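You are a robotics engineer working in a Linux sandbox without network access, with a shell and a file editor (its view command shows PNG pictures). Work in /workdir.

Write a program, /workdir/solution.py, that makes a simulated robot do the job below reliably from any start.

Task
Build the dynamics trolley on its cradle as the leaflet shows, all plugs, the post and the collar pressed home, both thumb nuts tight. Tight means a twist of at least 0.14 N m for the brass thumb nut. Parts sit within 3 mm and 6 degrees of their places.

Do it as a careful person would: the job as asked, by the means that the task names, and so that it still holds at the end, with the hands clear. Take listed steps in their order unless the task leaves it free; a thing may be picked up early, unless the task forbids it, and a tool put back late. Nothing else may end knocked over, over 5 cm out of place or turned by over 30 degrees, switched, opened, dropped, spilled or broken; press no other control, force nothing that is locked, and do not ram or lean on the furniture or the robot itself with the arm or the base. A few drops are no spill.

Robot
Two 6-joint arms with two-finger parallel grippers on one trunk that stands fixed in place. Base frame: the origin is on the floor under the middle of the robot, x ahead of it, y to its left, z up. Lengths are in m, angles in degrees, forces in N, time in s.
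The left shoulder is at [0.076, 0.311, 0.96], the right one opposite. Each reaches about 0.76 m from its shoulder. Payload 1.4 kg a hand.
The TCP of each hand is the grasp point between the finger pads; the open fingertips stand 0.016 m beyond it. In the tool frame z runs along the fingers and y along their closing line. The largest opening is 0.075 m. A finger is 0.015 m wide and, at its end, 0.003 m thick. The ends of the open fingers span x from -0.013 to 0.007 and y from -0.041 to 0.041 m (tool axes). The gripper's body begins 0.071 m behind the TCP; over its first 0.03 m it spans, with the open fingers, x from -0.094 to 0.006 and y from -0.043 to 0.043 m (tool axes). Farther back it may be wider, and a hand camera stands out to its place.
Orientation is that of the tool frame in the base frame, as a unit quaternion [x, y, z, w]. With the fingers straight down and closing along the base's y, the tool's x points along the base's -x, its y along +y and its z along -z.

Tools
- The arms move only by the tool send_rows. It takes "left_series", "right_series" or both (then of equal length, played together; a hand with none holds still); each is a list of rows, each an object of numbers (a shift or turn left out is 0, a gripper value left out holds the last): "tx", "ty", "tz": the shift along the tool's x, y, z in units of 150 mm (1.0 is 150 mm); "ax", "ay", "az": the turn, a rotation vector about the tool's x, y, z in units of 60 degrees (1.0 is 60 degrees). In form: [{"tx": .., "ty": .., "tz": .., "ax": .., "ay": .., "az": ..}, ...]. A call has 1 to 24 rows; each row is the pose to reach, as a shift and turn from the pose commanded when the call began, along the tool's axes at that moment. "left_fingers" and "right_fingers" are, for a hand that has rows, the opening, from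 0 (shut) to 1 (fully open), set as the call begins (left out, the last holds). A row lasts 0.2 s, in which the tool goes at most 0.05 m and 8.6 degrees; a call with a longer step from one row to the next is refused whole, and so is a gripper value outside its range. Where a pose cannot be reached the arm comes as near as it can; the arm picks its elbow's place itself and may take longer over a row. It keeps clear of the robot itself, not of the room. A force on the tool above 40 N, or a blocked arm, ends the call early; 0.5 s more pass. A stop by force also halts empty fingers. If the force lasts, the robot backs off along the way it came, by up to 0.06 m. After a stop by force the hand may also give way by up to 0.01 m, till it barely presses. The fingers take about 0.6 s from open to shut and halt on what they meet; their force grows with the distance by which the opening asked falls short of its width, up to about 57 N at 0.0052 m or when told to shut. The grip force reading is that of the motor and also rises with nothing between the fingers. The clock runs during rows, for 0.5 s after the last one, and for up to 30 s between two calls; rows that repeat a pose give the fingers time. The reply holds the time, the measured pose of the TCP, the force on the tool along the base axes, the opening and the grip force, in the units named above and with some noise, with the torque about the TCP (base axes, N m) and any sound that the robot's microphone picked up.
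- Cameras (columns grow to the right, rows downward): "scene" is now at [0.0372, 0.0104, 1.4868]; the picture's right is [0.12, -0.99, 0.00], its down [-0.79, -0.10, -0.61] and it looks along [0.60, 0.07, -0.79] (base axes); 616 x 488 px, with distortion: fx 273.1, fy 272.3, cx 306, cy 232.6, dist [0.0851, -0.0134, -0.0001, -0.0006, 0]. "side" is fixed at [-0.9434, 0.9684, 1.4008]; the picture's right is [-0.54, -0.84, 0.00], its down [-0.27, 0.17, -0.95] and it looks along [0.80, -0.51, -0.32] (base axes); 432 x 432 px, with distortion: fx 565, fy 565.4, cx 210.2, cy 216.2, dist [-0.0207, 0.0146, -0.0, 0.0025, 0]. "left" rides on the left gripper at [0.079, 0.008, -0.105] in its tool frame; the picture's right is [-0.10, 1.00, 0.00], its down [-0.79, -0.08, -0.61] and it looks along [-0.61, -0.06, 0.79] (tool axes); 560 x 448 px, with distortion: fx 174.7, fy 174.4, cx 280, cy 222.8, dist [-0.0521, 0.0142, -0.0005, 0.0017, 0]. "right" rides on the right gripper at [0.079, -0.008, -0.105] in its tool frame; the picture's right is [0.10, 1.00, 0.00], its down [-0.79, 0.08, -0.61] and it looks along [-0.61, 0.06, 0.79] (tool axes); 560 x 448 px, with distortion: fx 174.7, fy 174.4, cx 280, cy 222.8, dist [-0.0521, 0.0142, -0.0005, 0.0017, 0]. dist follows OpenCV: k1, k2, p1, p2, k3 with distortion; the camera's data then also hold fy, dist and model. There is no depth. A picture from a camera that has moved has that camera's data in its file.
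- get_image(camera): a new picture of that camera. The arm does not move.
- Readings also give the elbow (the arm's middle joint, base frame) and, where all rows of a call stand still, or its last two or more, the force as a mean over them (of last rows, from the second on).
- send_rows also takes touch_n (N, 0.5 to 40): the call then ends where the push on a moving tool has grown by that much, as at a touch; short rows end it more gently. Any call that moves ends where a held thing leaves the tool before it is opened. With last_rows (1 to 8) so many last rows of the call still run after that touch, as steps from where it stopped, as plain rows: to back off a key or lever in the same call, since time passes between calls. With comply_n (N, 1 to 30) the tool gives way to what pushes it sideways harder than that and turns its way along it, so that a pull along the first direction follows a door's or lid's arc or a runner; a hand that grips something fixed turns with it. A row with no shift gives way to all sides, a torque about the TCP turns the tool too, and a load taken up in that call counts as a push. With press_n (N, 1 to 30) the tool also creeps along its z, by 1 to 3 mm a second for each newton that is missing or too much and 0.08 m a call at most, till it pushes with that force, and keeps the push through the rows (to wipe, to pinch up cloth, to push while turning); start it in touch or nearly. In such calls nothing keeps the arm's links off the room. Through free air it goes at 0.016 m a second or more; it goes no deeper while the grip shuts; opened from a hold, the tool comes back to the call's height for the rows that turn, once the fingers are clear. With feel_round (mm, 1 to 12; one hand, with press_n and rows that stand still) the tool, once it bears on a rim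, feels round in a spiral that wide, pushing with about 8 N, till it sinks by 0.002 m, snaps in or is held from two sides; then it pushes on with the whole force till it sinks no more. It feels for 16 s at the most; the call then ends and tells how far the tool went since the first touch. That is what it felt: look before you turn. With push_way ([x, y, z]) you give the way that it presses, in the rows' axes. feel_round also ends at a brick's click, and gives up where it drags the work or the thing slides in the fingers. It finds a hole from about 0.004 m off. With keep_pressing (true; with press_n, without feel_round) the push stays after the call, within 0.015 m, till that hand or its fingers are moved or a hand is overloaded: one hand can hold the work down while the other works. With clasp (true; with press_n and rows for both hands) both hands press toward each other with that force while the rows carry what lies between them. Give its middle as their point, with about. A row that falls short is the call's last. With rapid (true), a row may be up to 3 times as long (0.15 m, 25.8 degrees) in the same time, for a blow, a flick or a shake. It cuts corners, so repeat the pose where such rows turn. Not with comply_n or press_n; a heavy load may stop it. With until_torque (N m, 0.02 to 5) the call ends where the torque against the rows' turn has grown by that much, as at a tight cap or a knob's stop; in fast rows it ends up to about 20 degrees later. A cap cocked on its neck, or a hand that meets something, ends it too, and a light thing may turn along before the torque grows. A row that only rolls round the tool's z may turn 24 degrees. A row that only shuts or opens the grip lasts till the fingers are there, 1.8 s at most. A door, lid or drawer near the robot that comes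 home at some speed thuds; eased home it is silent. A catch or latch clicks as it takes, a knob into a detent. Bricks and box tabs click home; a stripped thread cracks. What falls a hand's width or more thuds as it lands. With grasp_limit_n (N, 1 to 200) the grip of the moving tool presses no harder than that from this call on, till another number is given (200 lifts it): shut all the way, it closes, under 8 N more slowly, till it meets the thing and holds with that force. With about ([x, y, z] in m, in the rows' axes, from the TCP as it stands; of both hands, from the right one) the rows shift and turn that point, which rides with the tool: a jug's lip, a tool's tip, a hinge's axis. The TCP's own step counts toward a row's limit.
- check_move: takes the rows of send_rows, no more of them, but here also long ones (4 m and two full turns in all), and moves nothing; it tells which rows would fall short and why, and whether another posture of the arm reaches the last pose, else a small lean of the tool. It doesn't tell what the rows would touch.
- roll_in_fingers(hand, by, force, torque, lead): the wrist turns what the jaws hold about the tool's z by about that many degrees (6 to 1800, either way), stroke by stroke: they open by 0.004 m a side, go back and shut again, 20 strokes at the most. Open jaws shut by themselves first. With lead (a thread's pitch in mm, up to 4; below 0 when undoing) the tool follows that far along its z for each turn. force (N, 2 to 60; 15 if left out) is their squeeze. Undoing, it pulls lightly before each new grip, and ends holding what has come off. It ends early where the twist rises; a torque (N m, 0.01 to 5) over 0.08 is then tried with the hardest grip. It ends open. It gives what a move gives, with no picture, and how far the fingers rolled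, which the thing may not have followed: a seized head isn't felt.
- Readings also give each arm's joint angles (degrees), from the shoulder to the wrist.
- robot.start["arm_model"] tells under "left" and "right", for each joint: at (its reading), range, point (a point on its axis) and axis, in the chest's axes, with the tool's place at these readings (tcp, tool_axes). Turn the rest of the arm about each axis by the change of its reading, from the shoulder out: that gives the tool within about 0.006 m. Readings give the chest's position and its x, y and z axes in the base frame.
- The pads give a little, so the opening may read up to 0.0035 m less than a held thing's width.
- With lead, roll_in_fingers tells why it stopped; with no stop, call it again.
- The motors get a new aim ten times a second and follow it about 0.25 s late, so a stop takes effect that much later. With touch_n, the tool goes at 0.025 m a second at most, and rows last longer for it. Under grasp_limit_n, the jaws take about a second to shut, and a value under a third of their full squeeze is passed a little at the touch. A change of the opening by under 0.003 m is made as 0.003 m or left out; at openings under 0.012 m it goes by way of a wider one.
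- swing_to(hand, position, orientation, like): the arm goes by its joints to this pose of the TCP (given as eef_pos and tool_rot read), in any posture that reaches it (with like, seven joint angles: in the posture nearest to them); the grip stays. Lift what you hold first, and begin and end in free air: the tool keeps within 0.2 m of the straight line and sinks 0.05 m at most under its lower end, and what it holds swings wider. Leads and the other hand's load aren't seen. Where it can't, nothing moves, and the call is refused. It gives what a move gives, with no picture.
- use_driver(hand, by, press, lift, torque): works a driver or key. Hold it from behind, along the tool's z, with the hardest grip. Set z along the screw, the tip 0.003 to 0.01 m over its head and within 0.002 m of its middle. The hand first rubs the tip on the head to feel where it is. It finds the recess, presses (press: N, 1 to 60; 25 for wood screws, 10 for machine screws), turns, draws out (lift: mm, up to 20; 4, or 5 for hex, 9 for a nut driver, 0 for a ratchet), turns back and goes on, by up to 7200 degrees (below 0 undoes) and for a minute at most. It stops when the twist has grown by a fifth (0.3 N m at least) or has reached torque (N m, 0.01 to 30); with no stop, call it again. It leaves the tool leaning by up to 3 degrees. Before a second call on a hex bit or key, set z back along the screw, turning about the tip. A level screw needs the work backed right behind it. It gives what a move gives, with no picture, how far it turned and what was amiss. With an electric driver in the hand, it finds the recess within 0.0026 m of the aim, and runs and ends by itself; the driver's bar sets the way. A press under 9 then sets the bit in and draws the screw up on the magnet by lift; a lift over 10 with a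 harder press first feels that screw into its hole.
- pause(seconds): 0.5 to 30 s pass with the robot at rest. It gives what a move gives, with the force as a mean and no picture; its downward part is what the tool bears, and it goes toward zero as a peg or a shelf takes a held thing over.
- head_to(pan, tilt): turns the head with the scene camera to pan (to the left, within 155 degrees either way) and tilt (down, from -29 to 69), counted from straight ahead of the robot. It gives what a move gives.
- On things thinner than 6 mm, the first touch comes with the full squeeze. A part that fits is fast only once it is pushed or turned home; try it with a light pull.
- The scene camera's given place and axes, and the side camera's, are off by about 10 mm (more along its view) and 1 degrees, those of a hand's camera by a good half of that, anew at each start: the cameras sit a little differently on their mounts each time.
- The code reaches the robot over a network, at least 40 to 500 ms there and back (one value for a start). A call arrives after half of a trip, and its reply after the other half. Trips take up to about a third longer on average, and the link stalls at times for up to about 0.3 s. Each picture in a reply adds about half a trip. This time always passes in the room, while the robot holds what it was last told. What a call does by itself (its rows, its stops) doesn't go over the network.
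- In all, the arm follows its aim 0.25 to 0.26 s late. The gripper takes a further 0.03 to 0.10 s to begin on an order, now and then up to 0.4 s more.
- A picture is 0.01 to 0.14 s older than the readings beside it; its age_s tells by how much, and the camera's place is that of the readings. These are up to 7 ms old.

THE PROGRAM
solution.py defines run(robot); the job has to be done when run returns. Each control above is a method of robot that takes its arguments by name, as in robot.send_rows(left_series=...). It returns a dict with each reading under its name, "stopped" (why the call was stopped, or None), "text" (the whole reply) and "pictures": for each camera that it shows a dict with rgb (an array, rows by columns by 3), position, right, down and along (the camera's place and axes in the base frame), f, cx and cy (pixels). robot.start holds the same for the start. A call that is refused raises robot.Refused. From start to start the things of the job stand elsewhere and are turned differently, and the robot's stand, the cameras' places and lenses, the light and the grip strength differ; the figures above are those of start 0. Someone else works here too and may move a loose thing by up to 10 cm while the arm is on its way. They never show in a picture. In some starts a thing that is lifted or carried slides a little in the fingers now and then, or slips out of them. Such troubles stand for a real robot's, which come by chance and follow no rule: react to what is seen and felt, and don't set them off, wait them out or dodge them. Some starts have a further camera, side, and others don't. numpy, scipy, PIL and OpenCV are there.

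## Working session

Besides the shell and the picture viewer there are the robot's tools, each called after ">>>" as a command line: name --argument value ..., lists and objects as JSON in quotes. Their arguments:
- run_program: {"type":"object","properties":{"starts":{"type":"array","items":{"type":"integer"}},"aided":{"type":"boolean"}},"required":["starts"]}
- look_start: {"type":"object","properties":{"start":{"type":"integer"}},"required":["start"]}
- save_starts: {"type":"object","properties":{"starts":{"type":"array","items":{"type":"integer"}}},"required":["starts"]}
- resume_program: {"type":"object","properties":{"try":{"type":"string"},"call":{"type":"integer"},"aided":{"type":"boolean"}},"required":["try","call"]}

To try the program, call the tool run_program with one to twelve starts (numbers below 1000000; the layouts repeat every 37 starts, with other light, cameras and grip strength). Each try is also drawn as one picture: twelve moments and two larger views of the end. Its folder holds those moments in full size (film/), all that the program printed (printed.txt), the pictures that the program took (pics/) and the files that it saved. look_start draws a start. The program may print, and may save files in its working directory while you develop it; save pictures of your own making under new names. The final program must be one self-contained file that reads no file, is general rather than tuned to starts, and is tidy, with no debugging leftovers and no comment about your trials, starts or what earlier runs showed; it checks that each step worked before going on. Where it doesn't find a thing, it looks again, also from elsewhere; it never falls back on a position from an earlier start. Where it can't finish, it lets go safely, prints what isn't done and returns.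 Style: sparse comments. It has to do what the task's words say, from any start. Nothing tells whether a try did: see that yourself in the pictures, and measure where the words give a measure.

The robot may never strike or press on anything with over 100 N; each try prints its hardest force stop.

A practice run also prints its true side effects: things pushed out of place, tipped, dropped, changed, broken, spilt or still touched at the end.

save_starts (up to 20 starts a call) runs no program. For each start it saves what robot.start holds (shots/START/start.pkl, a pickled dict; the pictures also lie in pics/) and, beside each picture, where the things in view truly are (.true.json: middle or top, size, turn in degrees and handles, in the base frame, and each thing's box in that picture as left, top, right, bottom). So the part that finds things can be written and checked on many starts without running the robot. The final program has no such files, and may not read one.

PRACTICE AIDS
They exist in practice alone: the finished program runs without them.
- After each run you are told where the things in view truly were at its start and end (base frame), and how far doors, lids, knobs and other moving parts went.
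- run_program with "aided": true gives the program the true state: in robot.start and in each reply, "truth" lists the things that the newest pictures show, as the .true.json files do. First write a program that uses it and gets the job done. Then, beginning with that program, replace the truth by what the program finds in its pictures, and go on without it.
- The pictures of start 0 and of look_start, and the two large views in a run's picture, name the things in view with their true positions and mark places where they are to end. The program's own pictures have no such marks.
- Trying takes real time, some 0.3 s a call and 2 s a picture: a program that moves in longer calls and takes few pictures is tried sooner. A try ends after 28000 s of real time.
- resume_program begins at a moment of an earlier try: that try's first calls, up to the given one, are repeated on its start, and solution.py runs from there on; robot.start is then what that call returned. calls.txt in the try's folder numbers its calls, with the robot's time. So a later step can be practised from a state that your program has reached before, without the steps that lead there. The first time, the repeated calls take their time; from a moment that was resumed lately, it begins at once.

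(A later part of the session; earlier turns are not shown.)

```bash
cd /workdir; cat src/j_build.py
```

```text
class Handler(Planner):
    """Picks parts up, passes them on and lays them down."""

    def holder(self, part):
        return part.parent if part.parent in self.hands else None

    def grip_on(self, part):
        hand = part.parent
        return Grip(hand, inv(part.local), hand.width)

    def way_out(self, hand, tool, width):
        """An opening, and the direction in which the open fingers get clear most freely."""
        options, back = [], -tool[:3, 2]
        inward = unit((hand.chain.points[0] - tool[:3, 3]) * (1, 1, 0))
        for play, way in itertools.product((PLAY, PLAY + 4, PLAY + 10), unit(np.array([EZ, EZ + back, back, back + 0.6 * inward]))):
            opening = min(max(width + play, 13), 75)
            tools = np.array([at(*way * d) @ tool for d in range(0, 46, 5)])
            gaps = self.gaps(tools, hand_points(hand.name, opening), 7)
            options.append((gaps.min() + 0.5 * gaps.mean() + 0.3 * min(hand.room(tools).min(), 8), opening, way))
        return max(options, key=lambda option: option[0])[1:]

    def let_go(self, hand):
        hand.held = None
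        opening, way = self.way_out(hand, hand.pose, max(hand.width, hand.opening - PLAY))
        self.relax(hand, opening)
        self.slide(hand, at(*way * 40) @ hand.pose, 8)

    def back_off(self, hand, part):
        """Leaves a part to the other hand."""
        hand.held = None
        self.relax(hand, max(hand.width + PLAY, hand.opening, 13))
        self.slide(hand, hand.pose @ at(z=-35 - stand_off(part, Grip(hand, inv(part.pose) @ hand.pose, 0))), 8)

    def shut(self, hand, part, width, squeeze):
        self.relax(hand, 0, grasp_limit_n=squeeze)
        hand.width, hand.emptied = width, False
        for _ in range(3):
            if hand.opening > width + 1:
                self.relax(hand)
        if not self.grips_something(hand) or hand.opening > width + 2:
            raise Trouble(f'the {hand.name} fingers missed the {part.name}')

    @staticmethod
    def grips_something(hand):
        return hand.opening > hand.width - 4.5 and not (hand.emptied and hand.opening < 3)

    def advance(self, part, grip, way, distance):
        """Lines the open fingers up with a part, and goes along the way to that distance from the grip."""
        hand, tool, slack = grip.hand, part.pose @ grip.pose, 2.5 if distance else 1.2
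        near = at(*way * ((hand.pose - tool)[:3, 3] @ way)) @ tool
        self.settle(hand, near, apply(near, (0, 0, 12)), spread((slack, slack, 2 * slack), 1.25 * slack), 3)
        self.slide(hand, at(*way * distance) @ tool, 6, free=False)

    def close_on(self, part, grip, way):
        hand, tool = grip.hand, part.pose @ grip.pose
        self.advance(part, grip, way, 0)
        for slack in (spread((0.9, 0.9, 0.8), 1.5), spread(2.2, 3.5)):
            if self.settle(hand, tool, apply(tool, (0, 0, 12)), slack, 4) * slack[0] > 2.2:
                self.relax(hand)
            if np.abs((tool - hand.pose) @ (0, 0, 12, 1)).max() < 3.4 and angle(tool, hand.pose) < 6:
                break
        else:
            raise Trouble(f'the {hand.name} fingers do not get to the {part.name}')
        self.shut(hand, part, grip.width, 200)
        hand.held = part

    def approach(self, part, grip):
        """Brings the open fingers close to a part that stands still and makes sure that it is there; returns their way out."""
        hand, tool = grip.hand, part.pose @ grip.pose
        opening, way = self.way_out(hand, tool, grip.width)
        near = min(stand_off(part, grip, way @ tool[:3, :3]), 38)
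        self.travel(hand, at(*way * (near + 25)) @ tool, opening)
        if self.look(hand, *self.surroundings(part), part).get(part, 0) < part.kind.shows:
            raise Trouble(f'the {part.name} is not where it was')
        self.advance(part, grip, way, near)
        self.look(hand, *self.surroundings(part), part)
        return way

    def grasp(self, part, grip):
        self.close_on(part, grip, self.approach(part, grip))
        part.loosen(spread((0.4, 0.4, 0.1), (0.3, 0.3, 1)))
        self.look(grip.hand, *self.surroundings(part), part)
        part.attach(grip.hand)
        part.loosen(spread(0.25, 0.7))
        self.draw_out(part)
        self.slide(grip.hand, at(z=32) @ grip.hand.pose, 6, free=False)
        part.loosen(spread((0.5, 0.1, 0.5), (0.3, 1.5, 0.3)), grip.hand.pose)

    def draw_out(self, part):
        """Lifts a plug that was pressed in vain by a little. If it holds back or the trolley comes along, it is set down again."""
        hand, start, seat = self.holder(part), self.holder(part).pose, part.carrier.pose @ part.place
        if not part.forced or norm((part.pose - seat)[:3, 3]) > 25:
            return
        self.slide(hand, at(z=part.travel + 6) @ start, 4, free=False)
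        saved = self.belief.save()
        self.chassis.loosen(spread((2, 2, 5), (3, 3, 1)))
        self.look(hand, *self.family(self.cradle))
        dragged = (part.carrier.pose @ part.place - seat)[2, 3] > 4
        self.belief.restore(saved)
        part.forced = part.stuck = dragged or (hand.pose - start)[2, 3] < 0.5 * (part.travel + 6)
        if part.stuck:
            self.slide(hand, start, 4, free=False)
            self.chassis.loosen(spread((1.5, 1.5, 1), (0.7, 0.7, 1)))
            raise Trouble(f'the {part.name} is stuck')

    def shift_board(self, way, whim):
        """Slides the emptied board over the table by the stand in its middle."""
        knob, board = self.knob, self.knob.parent
        hand, (poses, widths, costs, *_) = self.nearest_hands(knob.middle)[0], knob.kind.grips
        stand = Stand(self, hand, knob, knob.pose, poses, widths, 24, 1)
        stand.costs[hand.room(at(*way) @ stand.tools) < 8] = np.inf
        chosen = stand.choice(costs + whim * self.belief.random.random(len(costs)), 1)
        if not chosen:
            raise Trouble('no hand can shift the board')
        grip = Grip(hand, inv(knob.pose) @ stand.best(chosen[0])[1], widths[chosen[0]])
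        self.close_on(knob, grip, self.approach(knob, grip))
        start, lead = hand.pose, 0
        try:
            for _ in range(4):
                self.slide(hand, at(*way + lead) @ start, 6, free=False)
                short = (way - (hand.pose - start)[:3, 3]) * (1, 1, 0)
                if norm(short) < 8:
                    break
                lead = np.clip(lead + short, -40, 40)
            self.relax(hand)
        finally:
            moved = (hand.pose - start)[:3, 3] * (1, 1, 0)
            board.put(self.table, at(*moved) @ board.local, spread((6, 6, 0.2), (0.05, 0.05, 5)))
        self.let_go(hand)
        self.look_over(hand, board)

    def draw_near(self, card, whim):
        """Draws the card's board closer if the arms are too short to take the card by its faces."""
        poses, widths, *_ = card.kind.grips
        middle, inward = card.parent.pose[:3, 3], -card.parent.pose[:3, 1]
        pulls = [pull for pull in range(20, 140, 10) if (middle + pull * inward)[0] > max(self.table.shape.low[0, 0] + 45, 355)]

        def room(pull):
            stands = [Stand(self, hand, card, at(*pull * inward) @ card.pose, poses, widths, 32, 1) for hand in self.hands]
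            return max(stand.room[stand.costs < np.inf].max(initial=0) for stand in stands)

        if pulls and room(0) < 22:
            self.shift_board(next((pull for pull in pulls if room(pull - 8) > 28), pulls[-1]) * inward, whim)

    def put_back(self, attempt=0):
        """Returns the board to where it stood, if it has been drawn closer."""
        board = self.knob.parent

        def way():
            return (self.cradle.pose @ board.place - board.pose)[:3, 3] * (1, 1, 0)

        if board.place is None:
            return
        if norm(way()) > 15:
            self.shift_board(way(), 0.5 * attempt)
        if norm(way()) > 22:
            raise Trouble('the board is not back in its place')

    def study(self, eyes, part, *others, trust=1):
        """Looks at a held part and at other things, and follows the part if it has slid in the fingers."""
        hand = self.holder(part)
        if not self.grips_something(hand):
            raise Trouble(f'the {part.name} slipped out')
        for eye in eyes:
            self.look(eye, *(body for body in others if body is not eye))
        swings = (0.4, 0.5, 0.7) if part.kind.pressed else (0.4, 1.5, 4)
        guesses = [(part.local, spread((shift, 0.1, shift), (0.2, swing, 0.2))) for shift, swing in zip((0.15, 2, 5), swings)]
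        if part.kind.shows > 0:
            guesses += [(at(z=10) @ turn(EY, a) @ at(z=-10) @ part.local, spread((4, 0.1, 4), (0.2, 10, 0.2))) for a in (-20, 20, -45, 45)]
        if self.locate(part, eyes, guesses, hand.pose, trust) < 0.15 and len(eyes) > 1 and hand.opening < 3:
            hand.emptied = True
            raise Trouble(f'the {part.name} does not show in the fingers')

    @staticmethod
    def widest(part, grip):
        """How far the fingers may open to take a part from the other hand."""
        openings = np.clip(grip.width + PLAY + np.array([9, 6, 3, 0]), 13, 75)
        tools = part.pose @ grip.pose @ np.array([[at(z=-z)] for z in range(0, 41, 8)])
        points = apply(tools, hand_points(grip.hand.name, openings))
        gaps = np.min([body.shape.distance(apply(inv(body.pose), points), 4) for body in (part, part.parent)], (0, 1, 3))
        return openings[np.argmax(gaps > gaps[-1] - 0.2)]

    def hand_over(self, part, grip):
        giver, taker = self.holder(part), grip.hand
        pose = self.meeting(part, self.grip_on(part), grip)
        if pose is None:
            raise Trouble(f'the hands cannot meet at the {part.name}')
        near, opening = stand_off(part, grip), self.widest(part, grip)
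        waiting = grip.pose @ at(z=-25 - near)
        self.travel(giver, pose @ inv(part.local))
        if self.route(taker, taker.joints(pose @ waiting)) is None:
            self.travel(taker, pose @ waiting, opening)
            self.travel(giver, pose @ inv(part.local), shoo=False)
        self.travel(taker, part.pose @ waiting, opening, shoo=False)
        self.study([giver, taker], part, *self.on_table(), *self.hands)
        if self.hands_gap(self.grip_on(part), grip) < 1:
            raise Trouble(f'the {part.name} has slid in the fingers')
        self.advance(part, grip, -taker.pose[:3, 2], near)
        self.study([giver, taker], part, *self.on_table(), *self.hands)
        self.close_on(part, grip, -taker.pose[:3, 2])
        part.loosen(spread(0.3, 1))
        self.look(giver, part)
        self.look(taker, part)
        part.attach(taker)
        self.back_off(giver, part)
        part.loosen(spread(0.3, 1))
        self.study([taker, giver], part)

    def set_down(self, part):
        """Lays a held part on a free spot of the table."""
        hand, kind = self.holder(part), part.kind
        near = self.table.shape.low[0, 0] + 70
        spots = np.array([(near + x, y, TABLE) for x in range(0, 150, 20) for y in range(-240, 241, 30)], float)
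        free = self.gaps(np.eye(4), spots[:, None] + 12 * EZ, 150, [self.table]) - kind.shape.radius
        spots = spots[np.argsort(-np.minimum(free, 40) - 0.03 * hand.side * spots[:, 1])[:8]]
        rests = [rest @ same for rest in resting_poses(kind) for same in kind.same]
        hanging = turn(EY, 180) @ part.local
        rests.append(at(*-apply(hanging, kind.shape.centre) * (1, 1, 0)) @ hanging)
        points, options = np.vstack([self.load_points(hand), hand_points(hand.name, hand.opening + PLAY)]), []
        for rest in rests:
            tool = rest @ inv(part.local)
            tool = at(z=0.5 - apply(tool, points)[:, 2].min()) @ tool
            drop = apply(tool @ part.local, kind.shape.corners)[:, 2].min()
            tools = np.array([at(*spot) @ turn(EZ, yaw) @ tool for spot in spots for yaw in range(0, 360, 20)])
            room = np.minimum(hand.room(tools), hand.room(at(z=40) @ tools))
            rolls = kind.round and abs(rest[2, 2]) < 0.5
            costs = 0.3 * drop + tool[2, 2] + 3 * (rest is rests[-1]) + 2 * rolls - 0.03 * np.minimum(room, 25)
            options += [(cost, T) for cost, T in zip(costs[room > 6], tools[room > 6])]
        for _, tool in sorted(options, key=lambda option: option[0])[:300]:
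            if self.gaps(tool, points, 12, [self.table]) >= 12:
                self.travel(hand, at(z=35) @ tool)
                self.slide(hand, tool, 5, free=False)
                part.attach(self.table)
                return self.let_go(hand)
        raise Trouble(f'there is no room to lay the {part.name} down')


class Fitter(Handler):
    """Sets held parts into their seats."""

    # In N: down, aside and outward.
    PUSHES = ((11, 0, 0), (15, 0, 0), (15, 3, 0), (15, -3, 0), (19, 0, 0), (19, 4, 0), (19, -4, 0), (19, 0, 4), (19, 0, -4),
              (22, 0, 0), (22, 4, 0), (22, -4, 0), (25, 0, 0), (28, 0, 0))

    def watch(self, hand, part, tool, around):
        """Takes the free hand's camera to where it sees a part, held with that tool pose, from another side; returns that hand."""
        other, point = self.other(hand), apply(tool @ part.local, part.shape.centre)
        self.send(other, [other.aim], 13)
        tools, sights, lengths = self.viewpoints(other, point, 130, 0.03)
        own = unit(point - (tool @ hand.mount)[:3, 3])
        merits = norm(np.cross(sights, own)) * norm(sights[:, :2]) ** 0.5 / lengths
        if part.kind.thin:
            merits *= (sights @ tool[:3, 1]) ** 2
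        points = apply(tools, np.vstack([hand_points(other.name, other.opening, False), (-44, 0, -150), (-44, 0, -200)]))
        merits *= (other.side * (points[..., 1] - point[1])).min(1) > -45
        for q in (hand.q, hand.joints(tool)):
            merits *= hand.shape.distance(apply(inv(hand.pose_at(q)), points), 25).min(1) >= 25
            merits *= norm(points[:, :, None] - hand.spheres(q)[8:]).min((1, 2)) > 70
        bodies, found = self.bodies(), []
        wanted = [bodies.index(b) for b in around + [part]]
        for k in np.argsort(-merits)[:min(np.count_nonzero(merits), 300)]:
            q = other.joints(tools[k])
            if (all(norm(sights[k] - sights[j]) > 0.15 for _, j in found)
                    and all(self.arms_gap(other, q, p, 22) >= 22 for p in (hand.q, hand.joints(tool)))
                    and self.clearance(other, [q], 20)[0] >= 20):
                scene = [(b.shape, tools[k] if b is other else b.pose) for b in bodies]
                outline = Outline(other.picture, tools[k] @ other.camera.local, scene, wanted)
                mine = outline.body == wanted[-1]
                near = ~mine & (norm(outline.points - point) < 60)
                found.append((merits[k] * np.sqrt(mine.sum() * near.sum()) * lengths[k] ** 0.5, k))
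                if len(found) == 10:
                    break
        for _, k in sorted(found, reverse=True):
            path = self.route(other, other.joints(tools[k]), 0)
            if path:
< truncated lines 276-336 >
...tudy(eyes, part, *self.family(self.cradle))
        for _ in (self.tip_in if part.kind.corner.any() else self.peck)(part, eyes):
            if self.has_entered(part):
                if part.kind.pressed:
                    return self.press_home(part)
                if self.lower_home(part):
                    if part.kind.thin:
                        self.centre(part, eyes)
                    return eyes
            self.lift_off(part)
        raise Trouble(f'the {part.name} does not go in')

    def feelers(self, part, way=(0, 0)):
        """Joint moves that take a held part 1 mm up, to the side and along, each of which can be made while it rests on something."""
        J, joints = self.holder(part).jacobian((part.carrier.pose @ part.place)[:3, 3]), np.eye(6)
        up = joints[1] / J[2, 1]
        options = [(joints[j] - up * J[2, j]) * sign for j in (2, 3) for sign in BOTH]
        along = max((move for move in options if J[:2] @ move @ way >= 0),
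                    key=lambda move: norm(J[:2] @ move) / (abs(move[1]) * (1 if move[1] * up[1] < 0 else 4) + 0.1))
        moves = np.array([up, joints[0] / norm(J[:2, 0]), along / norm(J[:2] @ along)])
        return moves, moves[1:] @ J[:2].T

    def sink(self, part, height):
        """Brings a held part to a height with the shoulder alone, which does not go astray at a touch."""
        hand = self.holder(part)
        change = self.feelers(part)[0][0] * (height - self.height(part))
        self.follow(hand, [hand.q + change / 2, hand.q + change], free=False)

    def lift_off(self, part):
        hand = self.holder(part)
        if self.height(part) < part.travel - 7:
            self.slide(hand, at(z=part.travel - self.height(part)) @ hand.pose, 4, free=False)
        self.sink(part, part.travel + 7 + 4 * part.kind.corner.any())
        part.loosen(spread((0.2, 0.05, 0.2), (0.1, 0.5, 0.1)), hand.pose)

    def hovering(self, part, askew):
        """The tool's pose from which the shoulder alone lowers a part to its seat, or askew to it."""
        hand, up = self.holder(part), self.feelers(part)[0][0]
        touching = at(z=part.travel) @ part.carrier.pose @ part.place @ askew @ inv(part.local)
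        return hand.pose_at(hand.nearest(touching) + (6 + 2 * part.kind.corner.any()) * up)

    def line_up(self, part, eyes, trust, askew=np.eye(4)):
        self.slide(self.holder(part), self.hovering(part, askew), 5, free=False)
        self.study(eyes, part, *self.family(self.cradle), trust=trust)

    def lower(self, part, askew=np.eye(4)):
        hand, tool = self.holder(part), self.hovering(part, askew)
        if norm((tool - hand.pose)[:3, 3]) > 4:
            self.slide(hand, tool, 5, free=False)
        self.settle(hand, tool, (tool @ part.local)[:3, 3], spread((0.55, 0.55, 1.8), 1.0), 6)
        self.sink(part, part.travel - 4.5)

    def peck(self, part, eyes):
        """Lowers a part at one place after another, the likeliest first, sweeps it sideways there and yields."""
        hand = self.holder(part)
        outward = unit((part.pose[:3, 3] - hand.chain.points[0]) * (1, 1, 0))
        axes = np.array([outward, np.cross(EZ, outward)])
        places = np.stack(np.mgrid[-9:9.1:0.25, -9:9.1:0.25], -1)
        # The part may have slid along the pads unseen.
        closing = axes @ unit(hand.pose[:3, 1] * (1, 1, 0))
        part.tries += 1
        odds = fresh = bell(norm(places) / min(0.7 + 0.8 * part.tries, 3.5)) + 0.06 * bell(places @ closing / 1.3) * bell(norm(places) / 4.5)

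        def swept(place):
            radial, sideways = np.moveaxis(places - place, -1, 0)
            return 0.8 * bell(radial / part.kind.play) * bell((sideways / 3) ** 3)

        seen = part.local
        for k in range(12):
            if k % 4 == 0:
                self.line_up(part, eyes, k == 0)
                odds, seen = fresh if norm((part.local - seen)[:3, 3]) > 2 else odds, part.local
            best = places.reshape(-1, 2)[cv2.filter2D(odds, -1, swept(0), borderType=cv2.BORDER_CONSTANT).argmax()]
            part.local = at(*-best @ axes @ hand.pose[:3, :3]) @ seen
            self.lower(part)
            odds = odds * (1 - swept(best + (outward @ self.offset(part)[0], 0)))
            self.sweep(part)
            yield
            part.local = seen

    def has_dropped(self, part):
        return self.height(part) < part.travel - (5 if part.kind.pressed else 3.5)

    def sweep(self, part, span=5.5):
        """Bears lightly on a part and draws it to both sides with the first joint alone, till it drops or is held."""
        hand, (moves, ways) = self.holder(part), self.feelers(part)
        bearing = self.push_aim(hand, -0.8 * EZ, part.pose[:3, 3])

        def draw_to(lead):
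            aim = bearing + (lead - start) * moves[1]
            self.send(hand, [(hand.aim + aim) / 2, aim])
            return ways[0] @ self.offset(part)[0][:2]

        start = place = ways[0] @ self.offset(part)[0][:2]
        last = 0
        for way in BOTH:
            lead = place + 2.5 * way
            while span - way * place > 0.4 and abs(lead - place) < 14 and not self.has_dropped(part):
                lead += way * np.clip(span - way * place, 1.2, 2.5)
                place, last = draw_to(lead), way
        if last:
            draw_to(place - 6 * last)

    def square_up(self, block):
        """Takes in that a block lies flat against the pads."""
        side = block.local[:3, np.abs(block.local[1, :3]).argmax()]
        tilt = np.cross(side * np.sign(side[1]), EY)
        A = twist_map(block.local) @ self.belief.between(block, block.parent)
        self.belief.learn(A[3::2], tilt[::2], np.radians([0.15, 0.15]))

    def tip_in(self, part, eyes):
        """Lowers a block with one corner low, draws it along till the walls stop that corner and yields, time after time."""
        seat, along = part.carrier.pose @ part.place, self.feelers(part)[1][1]
        ahead = np.copysign(1, along @ seat[:2, :2])
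        for k, yaw in enumerate((0, 1.2, -1.2, 0, 2.4, -2.4, 3.6, -3.6)):
            askew = at(*-2.2 * ahead) @ turn(EZ, yaw) @ part.kind.rocked(*ahead)
            self.line_up(part, eyes, k < 2, askew)
            self.square_up(part)
            self.lower(part, askew)
            self.zigzag(part, along, 6.5 + k // 3)
            yield

    def zigzag(self, part, along, span, strokes=8):
        hand, (moves, ways) = self.holder(part), self.feelers(part, along)
        start, drag, lag = ways[1] @ self.offset(part)[0][:2], 3.0, 0.0
        for k in range(1, strokes + 1):
            if self.height(part) < part.travel - 4.5:
                break
            way = (-1) ** k
            goal = np.array([2.8 * way, start + span * k / strokes])
            gap = goal - ways @ self.offset(part)[0][:2]
            change = np.array([-5, gap[0] + way * drag, max(gap[1] + lag, 0)]) @ moves
            self.send(hand, [hand.q + hand.bias + change + np.sign(change) * hand.friction(hand.q)] * 2)
            gap = goal - ways @ self.offset(part)[0][:2]
            drag, lag = np.clip(drag + 0.6 * way * gap[0], 0, 12), np.clip(lag + 0.6 * gap[1], -2, 8)

    def gauge(self, part):
        """The height of a held part over its seat, from a picture, since a load bends the arm beyond its readings.

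        It is infinite if the part is beside the seat."""
        hand, saved = self.holder(part), self.belief.save()
        hand.loosen()
        self.look(hand, *self.family(self.cradle))
        shift = self.offset(part)[0]
        self.belief.restore(saved)
        aside = shift @ part.carrier.pose[:3, part.kind.thin:2]
        return shift[2] if norm(aside) < 4 + 2 * part.kind.corner.any() else np.inf

    def has_entered(self, part):
        if part.kind.pressed or self.height(part) > part.travel - 4.5:
            self.push(self.holder(part), -(6 if part.kind.pressed else 2.5) * EZ, part.pose[:3, 3])
        return self.height(part) < part.travel - 2 and self.gauge(part) < part.travel - 2.3

    def slide_home(self, part):
        self.slide(self.holder(part), at(z=-1) @ part.carrier.pose @ part.place @ inv(part.local), 4, free=False)

    def lower_home(self, part):
        """Takes a loose part that has entered down to its seat; returns whether it got there."""
        hand = self.holder(part)
        for again in (False, True):
            self.slide_home(part)
            if again:
                self.sweep(part)
            self.push(hand, -3 * EZ, part.pose[:3, 3])
            if self.gauge(part) < part.kind.falls + 0.5:
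                self.relax(hand)
                return True
        return False

    def centre(self, card, eyes):
        """Shifts the card along its slot till it stands in the middle."""
        hand = self.holder(card)
        for _ in range(5):
            self.study(eyes, card, *self.family(self.cradle))
            if self.lengthwise(card) < 1.2:
                break
            tool = at(z=3) @ card.carrier.pose @ card.place @ inv(card.local)
            self.slide(hand, tool, 4, free=False)
            self.settle(hand, tool, (tool @ card.local)[:3, 3], spread((0.6, 0.6, 2), 2), 3)

    def press_home(self, part):
        hand = self.holder(part)
        other = self.other(hand)
        if self.height(part) > 7:
            self.slide_home(part)
        if np.abs(other.q - other.home).max() > 0.1:
            self.travel(other, other.home, shoo=False)
        # A block would swing in the fingers under a harder push, and is left to the fingertips.
        self.press(hand, part, part.pose[:3, 3], self.PUSHES if part.kind.round else self.PUSHES[:4])
        if not part.snapped:
            part.loosen(spread((0.7, 0.2, 1.5), (0.3, 2, 0.3)), hand.pose)
            self.study([hand], part, *self.family(self.cradle))
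            if not self.is_started(part):
                self.draw_out(part)
                raise Trouble(f'the {part.name} has come out of its seat')
        return [hand]

    def press(self, hand, part, point, pushes):
        """Pushes down on a part, ever harder, till it snaps home. Rocking frees it if it is wedged."""
        outward = unit((point - hand.chain.points[0]) * (1, 1, 0))

        def is_borne(force):
            # The arm counts as blocked when its aim lies too deep; a push that leans outward needs less depth.
            aim = self.push_aim(hand, force, point)
            depth = unstep(inv(hand.chain.pose(hand.q)) @ hand.chain.pose(aim))
            return norm(depth[:3]) < 215 and np.degrees(norm(depth[3:])) < 35 and hand.chain.room(aim, 19) > 1

        part.forced = True
        with contextlib.suppress(Trouble):
            for size, aside, out in pushes:
                forces = [(out + size * slant) * outward + aside * np.cross(EZ, outward) - size * EZ for slant in (0, 0.12, 0.25, -0.15)]
                force = next(filter(is_borne, forces), None)
                if force is None or part.snapped and size > 11 or norm(hand.force) > 35:
                    break
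                self.push(hand, force, point)
        for size in (1.5, 0):
            self.push(hand, -size * EZ, point)

    def poke(self, part, choice):
        """Presses a part that stands in its seat home with the fingertips."""
        top = (part.carrier.pose @ part.place)[:3, 3] + part.kind.shape.high[:, 2].max() * EZ
        opening, options = part.kind.poke, []
        leans = np.array([turn(EZ, yaw) @ turn(EY, 180 - lean) for yaw in range(0, 360, 15) for lean in range(-60, 61, 10)])
        ends = apply(leans, TIPS)
        lowest = np.where(np.abs(ends[:, :1, 2] - ends[:, 1:, 2]) < 1, ends.mean(1), ends[np.arange(len(ends)), ends[..., 2].argmin(1)])
        leans[:, :3, 3] = top - lowest
        for hand in self.hands:
            room = np.minimum(hand.room(leans), hand.room(at(z=30) @ leans))
            tools, room = leans[room > 0], room[room > 0]
            if len(tools):
                gaps = self.gaps(tools, hand_points(hand.name, opening), 5, [part])
                costs = 2 * tools[:, 2, 2] - 0.05 * np.minimum(room, 20) - 0.2 * gaps + 0.002 * norm(top - hand.chain.points[0])
                costs += 0.1 * np.abs(hand.joints(tools)[:, 5]) + 0.5 * choice * self.belief.random.random(len(costs))
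                options += [(cost, hand, T) for cost, T in zip(costs[gaps > 1.5], tools[gaps > 1.5])]
        if not options:
            raise Trouble(f'no fingertip gets at the {part.name}')
        _, hand, tool = min(options, key=lambda option: option[0])
        self.travel(hand, at(z=self.height(part) + 30) @ tool, 25)
        self.look(hand, *self.family(self.cradle))
        top_now = apply(part.pose, part.kind.shape.high[:, 2].max() * EZ)
        if not part.kind.round:
            top_now[:2] += np.clip(top - top_now, -3, 3)[:2]
        tool, point = at(*top_now - top) @ tool, apply(inv(tool), top)
        up = np.eye(6)[1] / hand.jacobian(top_now)[2, 1]
        ready = hand.pose_at(hand.nearest(tool) + 6 * up)
        self.slide(hand, ready, 6, opening=opening)
        self.settle(hand, ready, apply(ready, point), spread((0.8, 0.8, 2), 2.5), 4)
        self.follow(hand, [hand.q - 5 * up, hand.q - 10 * up], free=False)
        self.press(hand, part, apply(hand.pose, point), self.PUSHES)
        self.slide(hand, at(z=35) @ hand.pose, 8, free=False)
        self.relax(hand, 25)
        return hand

    def review(self, part, eyes):
        """Looks how a part has come to rest at its seat; returns how well it shows."""
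        self.chassis.loosen(spread((0.3, 0.3, 0.05), (0.05, 0.05, 0.2)))
        for eye in eyes:
            self.look(eye, *self.surroundings(part))
        guesses = [(part.local, spread((0.7, 0.7, 1.5), 2)), (part.place, spread(0.5, 1)), (part.local, spread(4, 8))]
        return self.locate(part, eyes, guesses[:3 if part.kind.shows > 0 else 2])

    def confirm(self, part, eyes, by_sight):
        """Sees that a part which has been let go is home, and presses it again if it has not snapped.

        With by_sight, a push fit counts as home without a snap if it looks so."""
        stuck, part.stuck = part.stuck, False
        score = 1 if part.snapped or not eyes else self.review(part, eyes)
        for choice in range(3):
            if stuck and not self.is_started(part):
                part.put(part.carrier, at(z=part.travel / 2) @ part.place, spread(1, 1))
            if part.kind.pressed and not part.snapped and self.is_started(part):
                hand = self.poke(part, choice)
                score = 1 if part.snapped else self.review(part, [hand])
        if part.kind.pressed:
            home = part.snapped or by_sight and self.is_home(part) and score > part.kind.shows
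        elif part.kind.thin:
            home = self.is_home(part) and score > 0.3
        else:
            home = self.is_home(part) or score < 0.3
        if not home:
            raise Trouble(f'the {part.name} is not home')
        part.put(part.carrier, part.place, spread(0.4, 0.5))
        part.seated = True
```

```bash
cd /workdir; cat src/l_run.py src/e_belief.py
```

```text
class Builder(Turner):
    """Works through the leaflet and deals with what goes wrong."""

    ATTEMPTS = 9

    def __init__(self, robot):
        super().__init__(robot)
        self.todo = list(STEPS)

    def pick_up(self, part, whim):
        """Takes a part in hand; returns the grips that bring it to its seat."""
        if part.kind.thin and part.parent is self.knob.parent:
            self.draw_near(part, whim)
        _, grips = self.plan(part, None, whim)
        if grips is None:
            raise Trouble(f'no grip brings the {part.name} to its place')
        self.grasp(part, grips[0])
        return grips

    def pass_card(self, card, whim):
        """Passes the card from hand to hand till it can be set in, with a good look before each step."""
        for _ in range(5):
            self.examine(card)
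            _, grips = self.plan(card, self.grip_on(card), whim)
            if grips is None:
                break
            if len(grips) > 1:
                self.hand_over(card, grips[1])
            if len(grips) < 3:
                return
        raise Trouble('no grip brings the card to its place')

    def bring(self, part, attempt):
        """Takes a part from wherever it is to its seat; returns the hands that have it in view."""
        whim, grips = 0.5 * min(attempt, 3), None
        if self.holder(part) and not part.kind.thin:
            if attempt % 3 != 2:
                _, grips = self.plan(part, self.grip_on(part), whim)
            if grips is None:
                self.set_down(part)
        if part.snapped or part.stuck:
            return []
        if not self.holder(part):
            if attempt or not part.found:
                eye = self.refind(part)
                if self.is_home(part) or part.kind.pressed and self.is_started(part) and attempt % 3 != 2:
                    return [eye]
            grips = self.pick_up(part, whim)
        if part.kind.thin and (grips is None or len(grips) > 1):
            self.pass_card(part, whim)
        else:
            for grip in grips[1:]:
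                self.hand_over(part, grip)
            if attempt and part.kind.pressed and not part.kind.round:
                self.examine(part)
        eyes = self.insert(part)
        self.release(part)
        return eyes

    def come_to_rest(self, hand):
        part = hand.held
        if part and part.parent is not hand:
            hand.held = None
        elif part and not self.grips_something(hand):
            hand.held = None
            self.lose(part, hand.pose[:3, 3])
        self.relax(hand)
        if not hand.synced:
            self.swing(hand, hand.q + hand.bias)

    def get_clear(self, hand):
        other, part = self.other(hand), hand.held
        if not part and other.held and norm(hand.pose[:3, 3] - other.pose[:3, 3]) < 150:
            self.back_off(hand, other.held)
        elif part and (part.snapped or part.stuck or part.kind.pressed and self.is_started(part)):
            self.release(part)
        elif self.clearance(hand, [hand.q], 10)[0] < 10:
            if part:
                self.draw_out(part)
                self.slide(hand, at(z=part.travel + 10) @ hand.pose, 6, free=False)
            else:
                self.let_go(hand)

    def withdraw(self):
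        """Gets both hands into free air, whatever they were doing."""
        loaded_first = sorted(self.hands, key=lambda hand: -norm(hand.aim - hand.q))
        empty_first = sorted(self.hands, key=lambda hand: hand.held is not None)
        for action, hands in ((self.come_to_rest, loaded_first), (self.get_clear, empty_first)):
            for hand in hands:
                with contextlib.suppress(Trouble):
                    action(hand)

    def persist(self, what, action):
        """Calls an action with the number of the attempt till it works."""
        for attempt in range(self.ATTEMPTS):
            try:
                if attempt:
                    self.withdraw()
                return action(attempt)
            except FAULTS as trouble:
                print(f'{what.capitalize()}, attempt {attempt + 1}: {trouble}.')
        raise Trouble(f'{what} failed')

    def lean(self, card):
        """Lets the card go in a little aslant, as its slot allows, if the arms are too short to hold it upright there."""
        poses, widths, costs, *_ = card.kind.grips
        for degrees, hand in itertools.product((0, 1.5, -1.5, 3, -3, 4.5, -4.5), self.hands):
            stand = Stand(self, hand, card, card.carrier.pose @ card.place @ turn(EX, degrees), poses, widths, card.travel + 18, 1)
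            stand.costs[stand.room < 4] = np.inf
            if len(stand.choice(costs, 6)) == 6:
                card.place = card.place @ turn(EX, degrees)
                return

    def mount(self, name, carrier, place, travel):
        part = self.current = min((p for p in self.parts if p.name == name and not p.seated), key=lambda p: not p.found)
        part.carrier, part.place, part.travel = next(b for b in self.things if b.name == carrier), place, travel

        if part.kind.thin:
            self.lean(part)

        def fit(attempt):
            eyes = self.bring(part, attempt) if not part.seated else []
            if not part.seated:
                self.confirm(part, eyes, attempt > 2)
            for eye in eyes[1:]:
                self.travel(eye, eye.home)

        self.persist(f'fitting the {name}', fit)
        if name == 'nut':
            self.persist('tightening the nut', lambda attempt: self.tighten(part))
        if name == 'clip':
            # A plug can snap in a little aslant, which would show on the card.
            self.persist('pressing the clip flat', lambda attempt: attempt > 1 or self.poke(part, attempt))

    def build(self):
        self.persist('looking round', lambda attempt: self.survey())
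        while self.todo:
            self.mount(*self.todo[0])
            del self.todo[0]
        self.persist('putting the board back', self.put_back)
        self.persist('parking the hands', lambda attempt: self.park())

    def give_up(self):
        """Lays down what is held and takes the hands away, as far as that can be done."""
        def lay_down():
            for part in filter(self.holder, self.parts):
                self.set_down(part)

        for action in (self.withdraw, lay_down, self.put_back, self.park):
            try:
                action()
            except FAULTS as trouble:
                print(f'While clearing away: {trouble}.')


def run(robot):
    builder = Builder(robot)
    try:
        builder.build()
    except Trouble as trouble:
        builder.give_up()
        print(f'Stopped: {trouble}. Not done:', ', '.join(name for name, *_ in builder.todo) or 'parking the hands')
    else:
        print('The trolley is built.')
def spread(shift, degrees):
    """Standard deviations of a pose, from a number or three for its shift and for its turn."""
    return np.r_[np.ones(3) * shift, np.ones(3) * np.radians(degrees)]


class Belief:
    """One Kalman filter over all poses and over the errors of the arms and cameras."""

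    def __init__(self):
        self.cover = np.zeros((0, 0))
        self.owners = []
        self.random = np.random.default_rng(0)

    def enrol(self, owner, sigma):
        n = len(self.cover)
        self.cover = np.pad(self.cover, (0, len(sigma)))
        self.cover[n:, n:] = np.diag(np.square(sigma))
        self.owners.append(owner)
        return slice(n, n + len(sigma))

    def nudge(self, change):
        for owner in self.owners:
            owner.nudge(change[owner.slot])

    def save(self):
        return self.cover.copy(), [(owner.parent, owner.local.copy()) for owner in self.owners]

    def restore(self, saved):
        self.cover = saved[0].copy()
        for owner, (parent, local) in zip(self.owners, saved[1]):
            owner.parent, owner.local = parent, local.copy()

    def between(self, body, other):
        """How the body's pose relative to the other follows the filter's state, in the body's frame."""
        return twist_map(inv(body.pose)) @ (body.twists() - other.twists())

    def doubt(self, body, other):
        A = self.between(body, other)
        return A @ self.cover @ A.T

    def learn(self, A, gap, sigma):
        gain = np.linalg.solve(A @ self.cover @ A.T + np.diag(np.square(sigma)), A @ self.cover).T
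        self.nudge(gain @ gap)
        self.cover -= gain @ A @ self.cover
        self.cover = (self.cover + self.cover.T) / 2

    def search(self, picture, camera, bodies, group, anchor):
        """Tries many poses of the group within its doubt; returns the best as a step in the anchor's frame."""
        scene = [(b.shape, b.pose) for b in bodies]
        wanted = [bodies.index(b) for b in group]
        frame, view, doubt = anchor.pose, camera.pose, self.doubt(anchor, camera)
        best, cloud, prior = np.eye(4), 1.7 * doubt, np.linalg.pinv(doubt, 1e-12)
        for blur, count in ((2.5, 3000), (1.6, 1500), (1.0, 900), (0.7, 500)):
            move = frame @ best @ inv(frame)
            for k in wanted:
                scene[k] = bodies[k].shape, move @ bodies[k].pose
            outline = Outline(picture, view, scene, wanted, 2.0, 1.6)
            if len(outline.uv) < 10:
                break
            pick = self.random.permutation(len(outline.uv))[:200]
            steps = self.random.multivariate_normal(np.zeros(6), cloud, count, check_valid='ignore')
            steps[0] = 0
            shifts = np.einsum('nij,kj->kni', outline.motion()[pick] @ twist_map(frame @ best), steps)
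            if blur > 1 and np.median(norm(shifts)) < 1.2 * blur:
                continue
            total = steps + unstep(best)
            score = outline.match(outline.uv[pick] + shifts, blur, 1.2 * blur + 0.7, pick).mean(1)
            top = np.argsort(0.002 * ((total @ prior) * total).sum(1) - score)[:25]
            best, cloud = best @ step(steps[top[0]]), np.cov(steps[top].T) + 0.02 * cloud
        return unstep(best)

    def fit(self, picture, camera, bodies, group):
        """Matches a group that moves as one to the picture; returns how well each body shows."""
        saved, anchor, n = self.save(), group[0], len(self.cover)
        wanted = [bodies.index(b) for b in group]

        def trace():
            return Outline(picture, camera.pose, [(b.shape, b.pose) for b in bodies], wanted)

        outline, total = trace(), np.zeros(n)
        if len(outline.uv) < 10:
            return {}
        A = self.between(anchor, camera)
        motion = outline.motion() @ twist_map(anchor.pose) @ A
        if np.median(((motion @ self.cover) * motion).sum((1, 2))) > 1.0:
            found = self.search(picture, camera, bodies, group, anchor)
            total = self.cover @ A.T @ np.linalg.solve(A @ self.cover @ A.T + 1e-12 * np.eye(6), found)
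            self.nudge(total)
            outline = trace()
        for reach in (3, 2, 2):
            if len(outline.uv) < 10:
                self.restore(saved)
                return {}
            offset, weight = outline.measure(outline.uv, reach)
            across = np.einsum('ni,nij->nj', outline.normal, outline.motion())
            members = [(outline.body == k, bodies[k].twists() - camera.twists()) for k in wanted if k in outline.body]
            change = np.zeros(n)
            for _ in range(4):
                H, g = np.zeros((n, n)), np.zeros(n)
                for own, twists in members:
                    J, r = across[own], offset[own]
                    w = weight[own] / (1 + ((r - J @ (twists @ change)) / (reach / 3)) ** 2)
                    w /= 0.3 ** 2 * (1 + w.sum() / 60)
                    # Blur may swell or shrink a whole outline, so its size says little.
                    swell = J.T @ w / (w.sum() + 0.25 ** -2)
                    H += twists.T @ (J.T @ (J * w[:, None]) - np.outer(swell, J.T @ w)) @ twists
                    g += twists.T @ (J.T @ (w * r) - swell * (w @ r))
                after = np.linalg.solve(np.eye(n) + self.cover @ H, self.cover)
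                change = after @ (g + H @ total) - total
            self.nudge(change)
            total += change
            outline = trace()
            if norm(change @ np.swapaxes(motion, 1, 2)).max() < 0.4:
                break
        match = outline.match() if len(outline.uv) else np.zeros(0)
        if len(match) < 10 or match.mean() < 0.22:
            self.restore(saved)
            return {b: 0.0 for b in group}
        self.cover = (after + after.T) / 2
        return {bodies[k]: match[outline.body == k].mean() for k in wanted if (outline.body == k).sum() >= 8}

    def see(self, picture, camera, bodies, wanted):
        """Learns from one picture, group by group, the large and well known things first."""
        todo, scores = list(wanted), {}
        while todo:
            anchor = todo[0]
            slack = [np.diag(self.doubt(b, anchor)) @ np.repeat([1, b.shape.radius ** 2], 3) for b in todo]
            group = [b for b, s in zip(todo, slack) if s < 2.0 ** 2]
            scores.update(self.fit(picture, camera, bodies, group))
            todo = [b for b in todo if b not in group]
        return scores


class Body:
    """A rigid thing, placed relative to its parent."""

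    def __init__(self, belief, name, shape, parent, local, sigma):
        self.belief, self.name, self.shape, self.parent, self.local = belief, name, shape, parent, local.copy()
        self.slot = belief.enrol(self, sigma)

    @property
    def pose(self):
        return self.local if self.parent is None else self.parent.pose @ self.local

    @property
    def middle(self):
        return apply(self.pose, self.shape.centre) if self.shape else self.pose[:3, 3]

    def nudge(self, change):
        self.local = self.local @ step(change)

    def twists(self):
        out = np.zeros((6, len(self.belief.cover))) if self.parent is None else self.parent.twists()
        out[:, self.slot] = twist_map(self.pose)
        return out

    def attach(self, parent):
        """Gives the body a new parent and leaves it where it is."""
        F = np.eye(len(self.belief.cover))
        F[self.slot] = self.belief.between(self, parent)
        self.belief.cover = F @ self.belief.cover @ F.T
        self.parent, self.local = parent, inv(parent.pose) @ self.pose

    def loosen(self, sigma, frame=None):
        """Adds doubt, given about the body's middle along the axes of a frame (the world's if None)."""
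        axes = at(*self.middle)
        if frame is not None:
            axes[:3, :3] = frame[:3, :3]
        G = twist_map(inv(self.pose) @ axes) * sigma
        self.belief.cover[self.slot, self.slot] += G @ G.T

    def put(self, parent, local, sigma):
        """Forgets what was known and starts again from this place."""
        self.parent, self.local = parent, local.copy()
        self.belief.cover[self.slot] = self.belief.cover[:, self.slot] = 0
        self.loosen(sigma)
```

```bash
cd /workdir; cat tmp/d2.py; cat dev/rp.py; cat tmp/collect.py; grep -n "inspect\|search\|refind" dev/lib.py; cat src/c_view.py
```

```text
import sys; sys.path.insert(0,'/workdir/dev')
from rp import *
import rp
fl=Finder.floors; gs=Finder.guess
def floors(s,spot):
    r=fl(s,spot); print('floors',fmt(spot),r, 'head',s.head.pose[:3,3]); return r
def guess(s,picture,camera,body,poses,reach,blur):
    sc,p=gs(s,picture,camera,body,poses,reach,blur); k=np.argsort(-sc)[:3]; print('guess',len(poses),[(round(sc[i],1),six(unstep(p[i]))) for i in k]); return sc,p
Finder.floors=floors; Finder.guess=guess
c=state("037_start188",221,loud=True)
"""state(run, call): the builder as it was at that call of a dbg run (SRC must be that run's source)"""
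from lib import *
import lib
Dev=talkative(TOP)
def state(run,until,hook=None,loud=False):
    d=f'/workdir/runs/{run}'; ns=[int(os.path.basename(f)[1:-4]) for f in glob.glob(d+'/s[0-9]*.pkl')]; n=max([k for k in ns if k<=until],default=0)
    r=Again(run,n,until); cwd=os.getcwd(); os.makedirs('/workdir/tmp/rp',exist_ok=True); os.chdir('/workdir/tmp/rp')
    with contextlib.redirect_stdout(sys.stdout if loud else open('log.txt','w')):
        if n: c=load(f'{d}/s{n}.pkl',r); del c.todo[0]
        else: c=Dev(r)
        if hook: hook(c)
        try:
            if not n: c.persist('looking round',lambda a:c.survey())
            while c.todo: c.mount(*c.todo[0]); del c.todo[0]
            c.persist('putting the board back',c.put_back)
        except Again.Halt: pass
    os.chdir(cwd); return c
def wire(hand,items,centre,half=45,S=6):
    pic,cam=hand.picture,hand.camera.pose; u,v=pic.project(apply(inv(cam),centre)).astype(int)
    im=cv2.resize(np.clip(pic.rgb[v-half:v+half,u-half:u+half,::-1],0,255).astype(np.uint8),None,fx=S,fy=S,interpolation=cv2.INTER_CUBIC)
    for pts,col in items:
        for q in (pic.project(apply(inv(cam),pts))-(u-half,v-half)+.5)*S: cv2.circle(im,tuple(int(x) for x in q),1,col,-1)
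    return cv2.rotate(im,cv2.ROTATE_180)
def circle(T,x,y,z,r): return apply(T,np.array([(x+r*np.cos(a),y+r*np.sin(a),z) for a in np.arange(0,6.28,.3)]))
"""collect.py RUN: dumps the state before each locate of a held plug, and before each inspect's end"""
import sys; sys.path.insert(0,'/workdir/dev')
from rp import *
run=sys.argv[1]
lo=Finder.locate
def locate(s,part,eyes,guesses,frame=None,trust=1):
    if part.name in('keeper','tow eye','buffer','clip') and s.holder(part):
        s._args=(s.parts.index(part),[s.hands.index(e) for e in eyes],trust,sys._getframe(2).f_code.co_name,sys._getframe(3).f_code.co_name)
        for h in s.hands: h.picture.rgb=h.picture.rgb.astype(np.uint8)
        dump(s,f'/workdir/tmp/plugs/{run}_{s.robot.n:04d}.pkl')
        for h in s.hands: h.picture.rgb=h.picture.rgb.astype(np.float32)
    return lo(s,part,eyes,guesses,frame,trust)
Finder.locate=locate
d=f'/workdir/runs/{run}'; r=Again(run,0); os.makedirs(f'/workdir/tmp/rp/{run}',exist_ok=True); os.chdir(f'/workdir/tmp/rp/{run}')
Dev.picture=lambda *a:None
done=[(int(l.split()[0][1:]),int(l.split()[3])) for l in open(d+'/log.txt') if ' DONE ' in l]
with contextlib.redirect_stdout(open('log.txt','w')):
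    for n,k in done:
        if k+1 in (3,4,5,6,14):
            c=load(f'{d}/s{n}.pkl',Again(run,n)); del c.todo[0]
            try: c.mount(*c.todo[0])
            except (AssertionError,Again.Halt,Trouble) as e: print(run,k+1,repr(e),file=sys.stderr)
os.system('rm -f s*.pkl')
194:        def inspect(s,part,spot):
195:            r=super().inspect(part,spot); s.say('inspect',part.name,fmt(spot),r,six(unstep(part.pose))); return r
def tone(rgb):
    """Log brightness and two log colour ratios; their differences ignore exposure and tint."""
    log = np.log(rgb + np.float32(14))
    return log @ np.array([[0.2, 0.9, -0.45], [0.25, -0.9, -0.45], [0.1, 0, 0.9]], np.float32)


def likeness(tones, colour):
    return np.exp(-0.5 * (((tones - tone(np.array(colour))) / (0.25, 0.16, 0.22)) ** 2).sum(-1))


def lookup(image, uv):
    flat = np.asarray(uv, np.float32).reshape(-1, 2)
    padded = np.zeros((len(flat) // 512 * 512 + 512, 2), np.float32)
    padded[:len(flat)] = flat
    out = cv2.remap(image, padded.reshape(-1, 512, 2), None, cv2.INTER_LINEAR, borderMode=cv2.BORDER_REPLICATE)
    return out.reshape(len(padded), -1)[:len(flat)].reshape(uv.shape[:-1] + (-1,))


class Picture:
    def __init__(self, data):
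        self.rgb = np.asarray(data['rgb'], np.float32)
        self.f = np.array([data['f'], data.get('fy', data['f'])])
        self.middle = np.array([data['cx'], data['cy']])
        self.dist = np.array(data.get('dist', np.zeros(5)), float)
        self.size = np.array(self.rgb.shape[1::-1])
        self.stated = at(*np.array(data['position']) * 1000)
        self.stated[:3, :3] = Rotation.from_matrix(np.c_[data['right'], data['down'], data['along']]).as_matrix()
        self._tones = {}

    def tones(self, blur):
        if blur not in self._tones:
            self._tones[blur] = tone(cv2.GaussianBlur(self.rgb, (0, 0), blur))
        return self._tones[blur]

    def project(self, points):
        """Pixels of points in the camera's frame."""
        z = np.maximum(points[..., 2], 1e-3)
        x, y = np.clip(points[..., 0] / z, -3, 3), np.clip(points[..., 1] / z, -3, 3)
        k1, k2, p1, p2, k3 = self.dist
        r2 = x * x + y * y
        s = np.minimum(r2, 5.0 if self.f[0] < 200 else 2.6)
        gain = 1 + s * (k1 + s * (k2 + s * k3))
        u = x * gain + 2 * p1 * x * y + p2 * (r2 + 2 * x * x)
        v = y * gain + 2 * p2 * x * y + p1 * (r2 + 2 * y * y)
        return np.stack([u, v], -1) * self.f + self.middle

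    def rays(self, uv):
        K = np.array([[self.f[0], 0, self.middle[0]], [0, self.f[1], self.middle[1]], [0, 0, 1]])
        xy = cv2.undistortPoints(np.asarray(uv, float).reshape(-1, 1, 2), K, self.dist)[:, 0]
        return unit(np.c_[xy, np.ones(len(xy))])

    def slopes(self, camera, points):
        """Pixels of world points, and their change with a shift of the points."""
        local = apply(inv(camera), points)
        uv = self.project(local)
        return uv, np.stack([self.project(local + 0.01 * e) - uv for e in camera[:3, :3]], -1) * 100

    def inside(self, uv, margin=3):
        return ((uv > margin) & (uv < self.size - 1 - margin)).all(-1)


class Outline:
    """The visible colour edges of some of the bodies, as a camera should show them."""

    def __init__(self, picture, camera, bodies, wanted, spacing=2.0, width=1.6):
        eye, back = camera[:3, 3], inv(camera)
        parts = []
        for b in wanted:
            shape, T = bodies[b]
            sight = shape.points - apply(inv(T), eye)
            facing = np.einsum('nkj,nj->nk', shape.faces, sight) < 0
            k = np.flatnonzero(np.where(shape.finish[shape.owner, 1] > 0, facing.any(1), facing[:, 0] != facing[:, 1]))
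            local = apply(back @ T, shape.points[k])
            seen = (local[:, 2] > 15) & picture.inside(picture.project(local))
            k, local = k[seen], local[seen]
            ahead = picture.project(local + 0.01 * shape.tangents[k] @ (back @ T)[:3, :3].T)
            run = np.cumsum(norm(ahead - picture.project(local)) * 100 * shape.length[k]) / spacing
            k = k[np.diff(np.floor(run), prepend=0) > 0]
            out = unit(np.cross(shape.tangents[k], sight[k]))
            out *= np.sign((out * shape.faces[k].sum(1)).sum(1))[:, None]
            R = T[:3, :3].T
            parts.append((np.full(len(k), b), shape.owner[k], *shape.finish[shape.owner[k]].T,
                          apply(T, shape.points[k]), shape.tangents[k] @ R, out @ R))
        body, owner, shiny, shade, points, tangents, out = map(np.concatenate, zip(*parts))
        uv, slope = picture.slopes(camera, points)
        along = unit(np.einsum('nij,nj->ni', slope, tangents))
        normal = np.c_[-along[:, 1], along[:, 0]]
        rate = np.einsum('ni,nij,nj->n', normal, slope, out)
        normal *= np.sign(rate)[:, None]
        offsets = np.array([-width, -0.4, 0.4, width])[:, None, None] / np.maximum(np.abs(rate), 0.05)[:, None]
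        hit, solid, colour = cast(eye, unit(points + offsets * out - eye).reshape(-1, 3), bodies)
        hit, solid, colour = hit.reshape(4, -1), solid.reshape(4, -1), colour.reshape(4, -1, 3)
        inner, outer = 0.4 * colour[0] + 0.6 * colour[1], 0.6 * colour[2] + 0.4 * colour[3]
        keep = (hit[1] == body) & (solid[1] == owner) & (colour[:, :, 0] >= 0).all(0)
        # At its rim a shiny piece shows what lies behind it, dimmed.
        mirrors = shiny > 0
        inner[mirrors] = 0.78 * outer[mirrors]
        keep &= np.where(mirrors, outer.mean(1) > 90, norm(tone(np.abs(colour[2])) - tone(np.abs(colour[1]))) + shade > 0.17)
        self.picture = picture
        self.body, self.points, self.shade = body[keep], points[keep], shade[keep].astype(np.float32)
        self.uv, self.slope, self.normal = uv[keep], slope[keep], normal[keep]
        self.inner, self.outer = inner[keep], outer[keep]
        self.contrast = tone(self.outer.astype(np.float32)) - tone(self.inner.astype(np.float32))

    def motion(self):
        """How each edge point's pixel follows a twist of its body about the world's origin."""
        return np.concatenate([self.slope, np.cross(self.points[:, None], self.slope)], 2)

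    def contrasts(self, uv, blur, reach, pick=slice(None)):
        """The contrasts that the picture has at uv, and the nearest ones that the edges could have."""
        tones, shift = self.picture.tones(blur), self.normal[pick] * reach
        found = lookup(tones, uv + shift) - lookup(tones, uv - shift)
        wanted = np.broadcast_to(self.contrast[pick], found.shape).copy()
        wanted[..., 0] += np.clip(found[..., 0] - wanted[..., 0], -self.shade[pick], self.shade[pick])
        return found, wanted

    def match(self, uv=None, blur=0.7, reach=1.5, pick=slice(None)):
        """Per edge point, from 1 where the picture has the expected contrast down to -1."""
        found, wanted = self.contrasts(self.uv[pick] if uv is None else uv, blur, reach, pick)
        squares = np.einsum('...i,...i->...', found, found) + np.einsum('...i,...i->...', wanted, wanted)
        return 2 * np.einsum('...i,...i->...', found, wanted) / (squares + 0.004 + 0.04 * self.shade[pick])

    def measure(self, uv, reach):
        """How far each edge lies from uv along its normal, in pixels, and a weight for that."""
        s = np.arange(-reach - 1.0, reach + 1.01, 0.5)
        side = np.c_[self.normal[:, 1], -self.normal[:, 0]][:, None] * 0.7
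        line = uv[:, None] + s[:, None] * self.normal[:, None]
        rgb = sum(lookup(self.picture.rgb, line + k * side) for k in (-1, 0, 1)) / 3
        darker = self.contrasts(uv, 0.7, reach + 0.5)[1][:, :1] - self.contrast[:, :1]
        inner = (self.inner + 14) * np.exp(-darker / 0.55) - 14
        change, grey = self.outer - inner, unit(self.outer + inner)
        way = change - 0.6 * grey * (change * grey).sum(1, keepdims=True)
        profile = np.einsum('nsc,nc->ns', rgb, way / ((way * change).sum(1, keepdims=True) + 1))
        rise = profile[:, 2:] - profile[:, :-2]
        mid = rise[:, 1:-1]
        peak = (mid >= rise[:, :-2]) & (mid >= rise[:, 2:])
        k = np.argmax(peak * np.minimum(mid, 0.6) * np.exp(-0.5 * (s[2:-2] / reach) ** 2), 1)
        n = np.arange(len(k))
        a, b, c = rise[n, k], rise[n, k + 1], rise[n, k + 2]
        offset = s[k + 2] + 0.25 * np.clip((a - c) / np.minimum(a - 2 * b + c, -1e-6), -1, 1)
        weight = peak[n, k] * np.clip(b / 0.2, 0, 1) * np.clip(b * norm(change) / 14, 0, 1)
        return offset, weight * np.clip(self.match(uv + offset[:, None] * self.normal) * 2, 0, 1)
```

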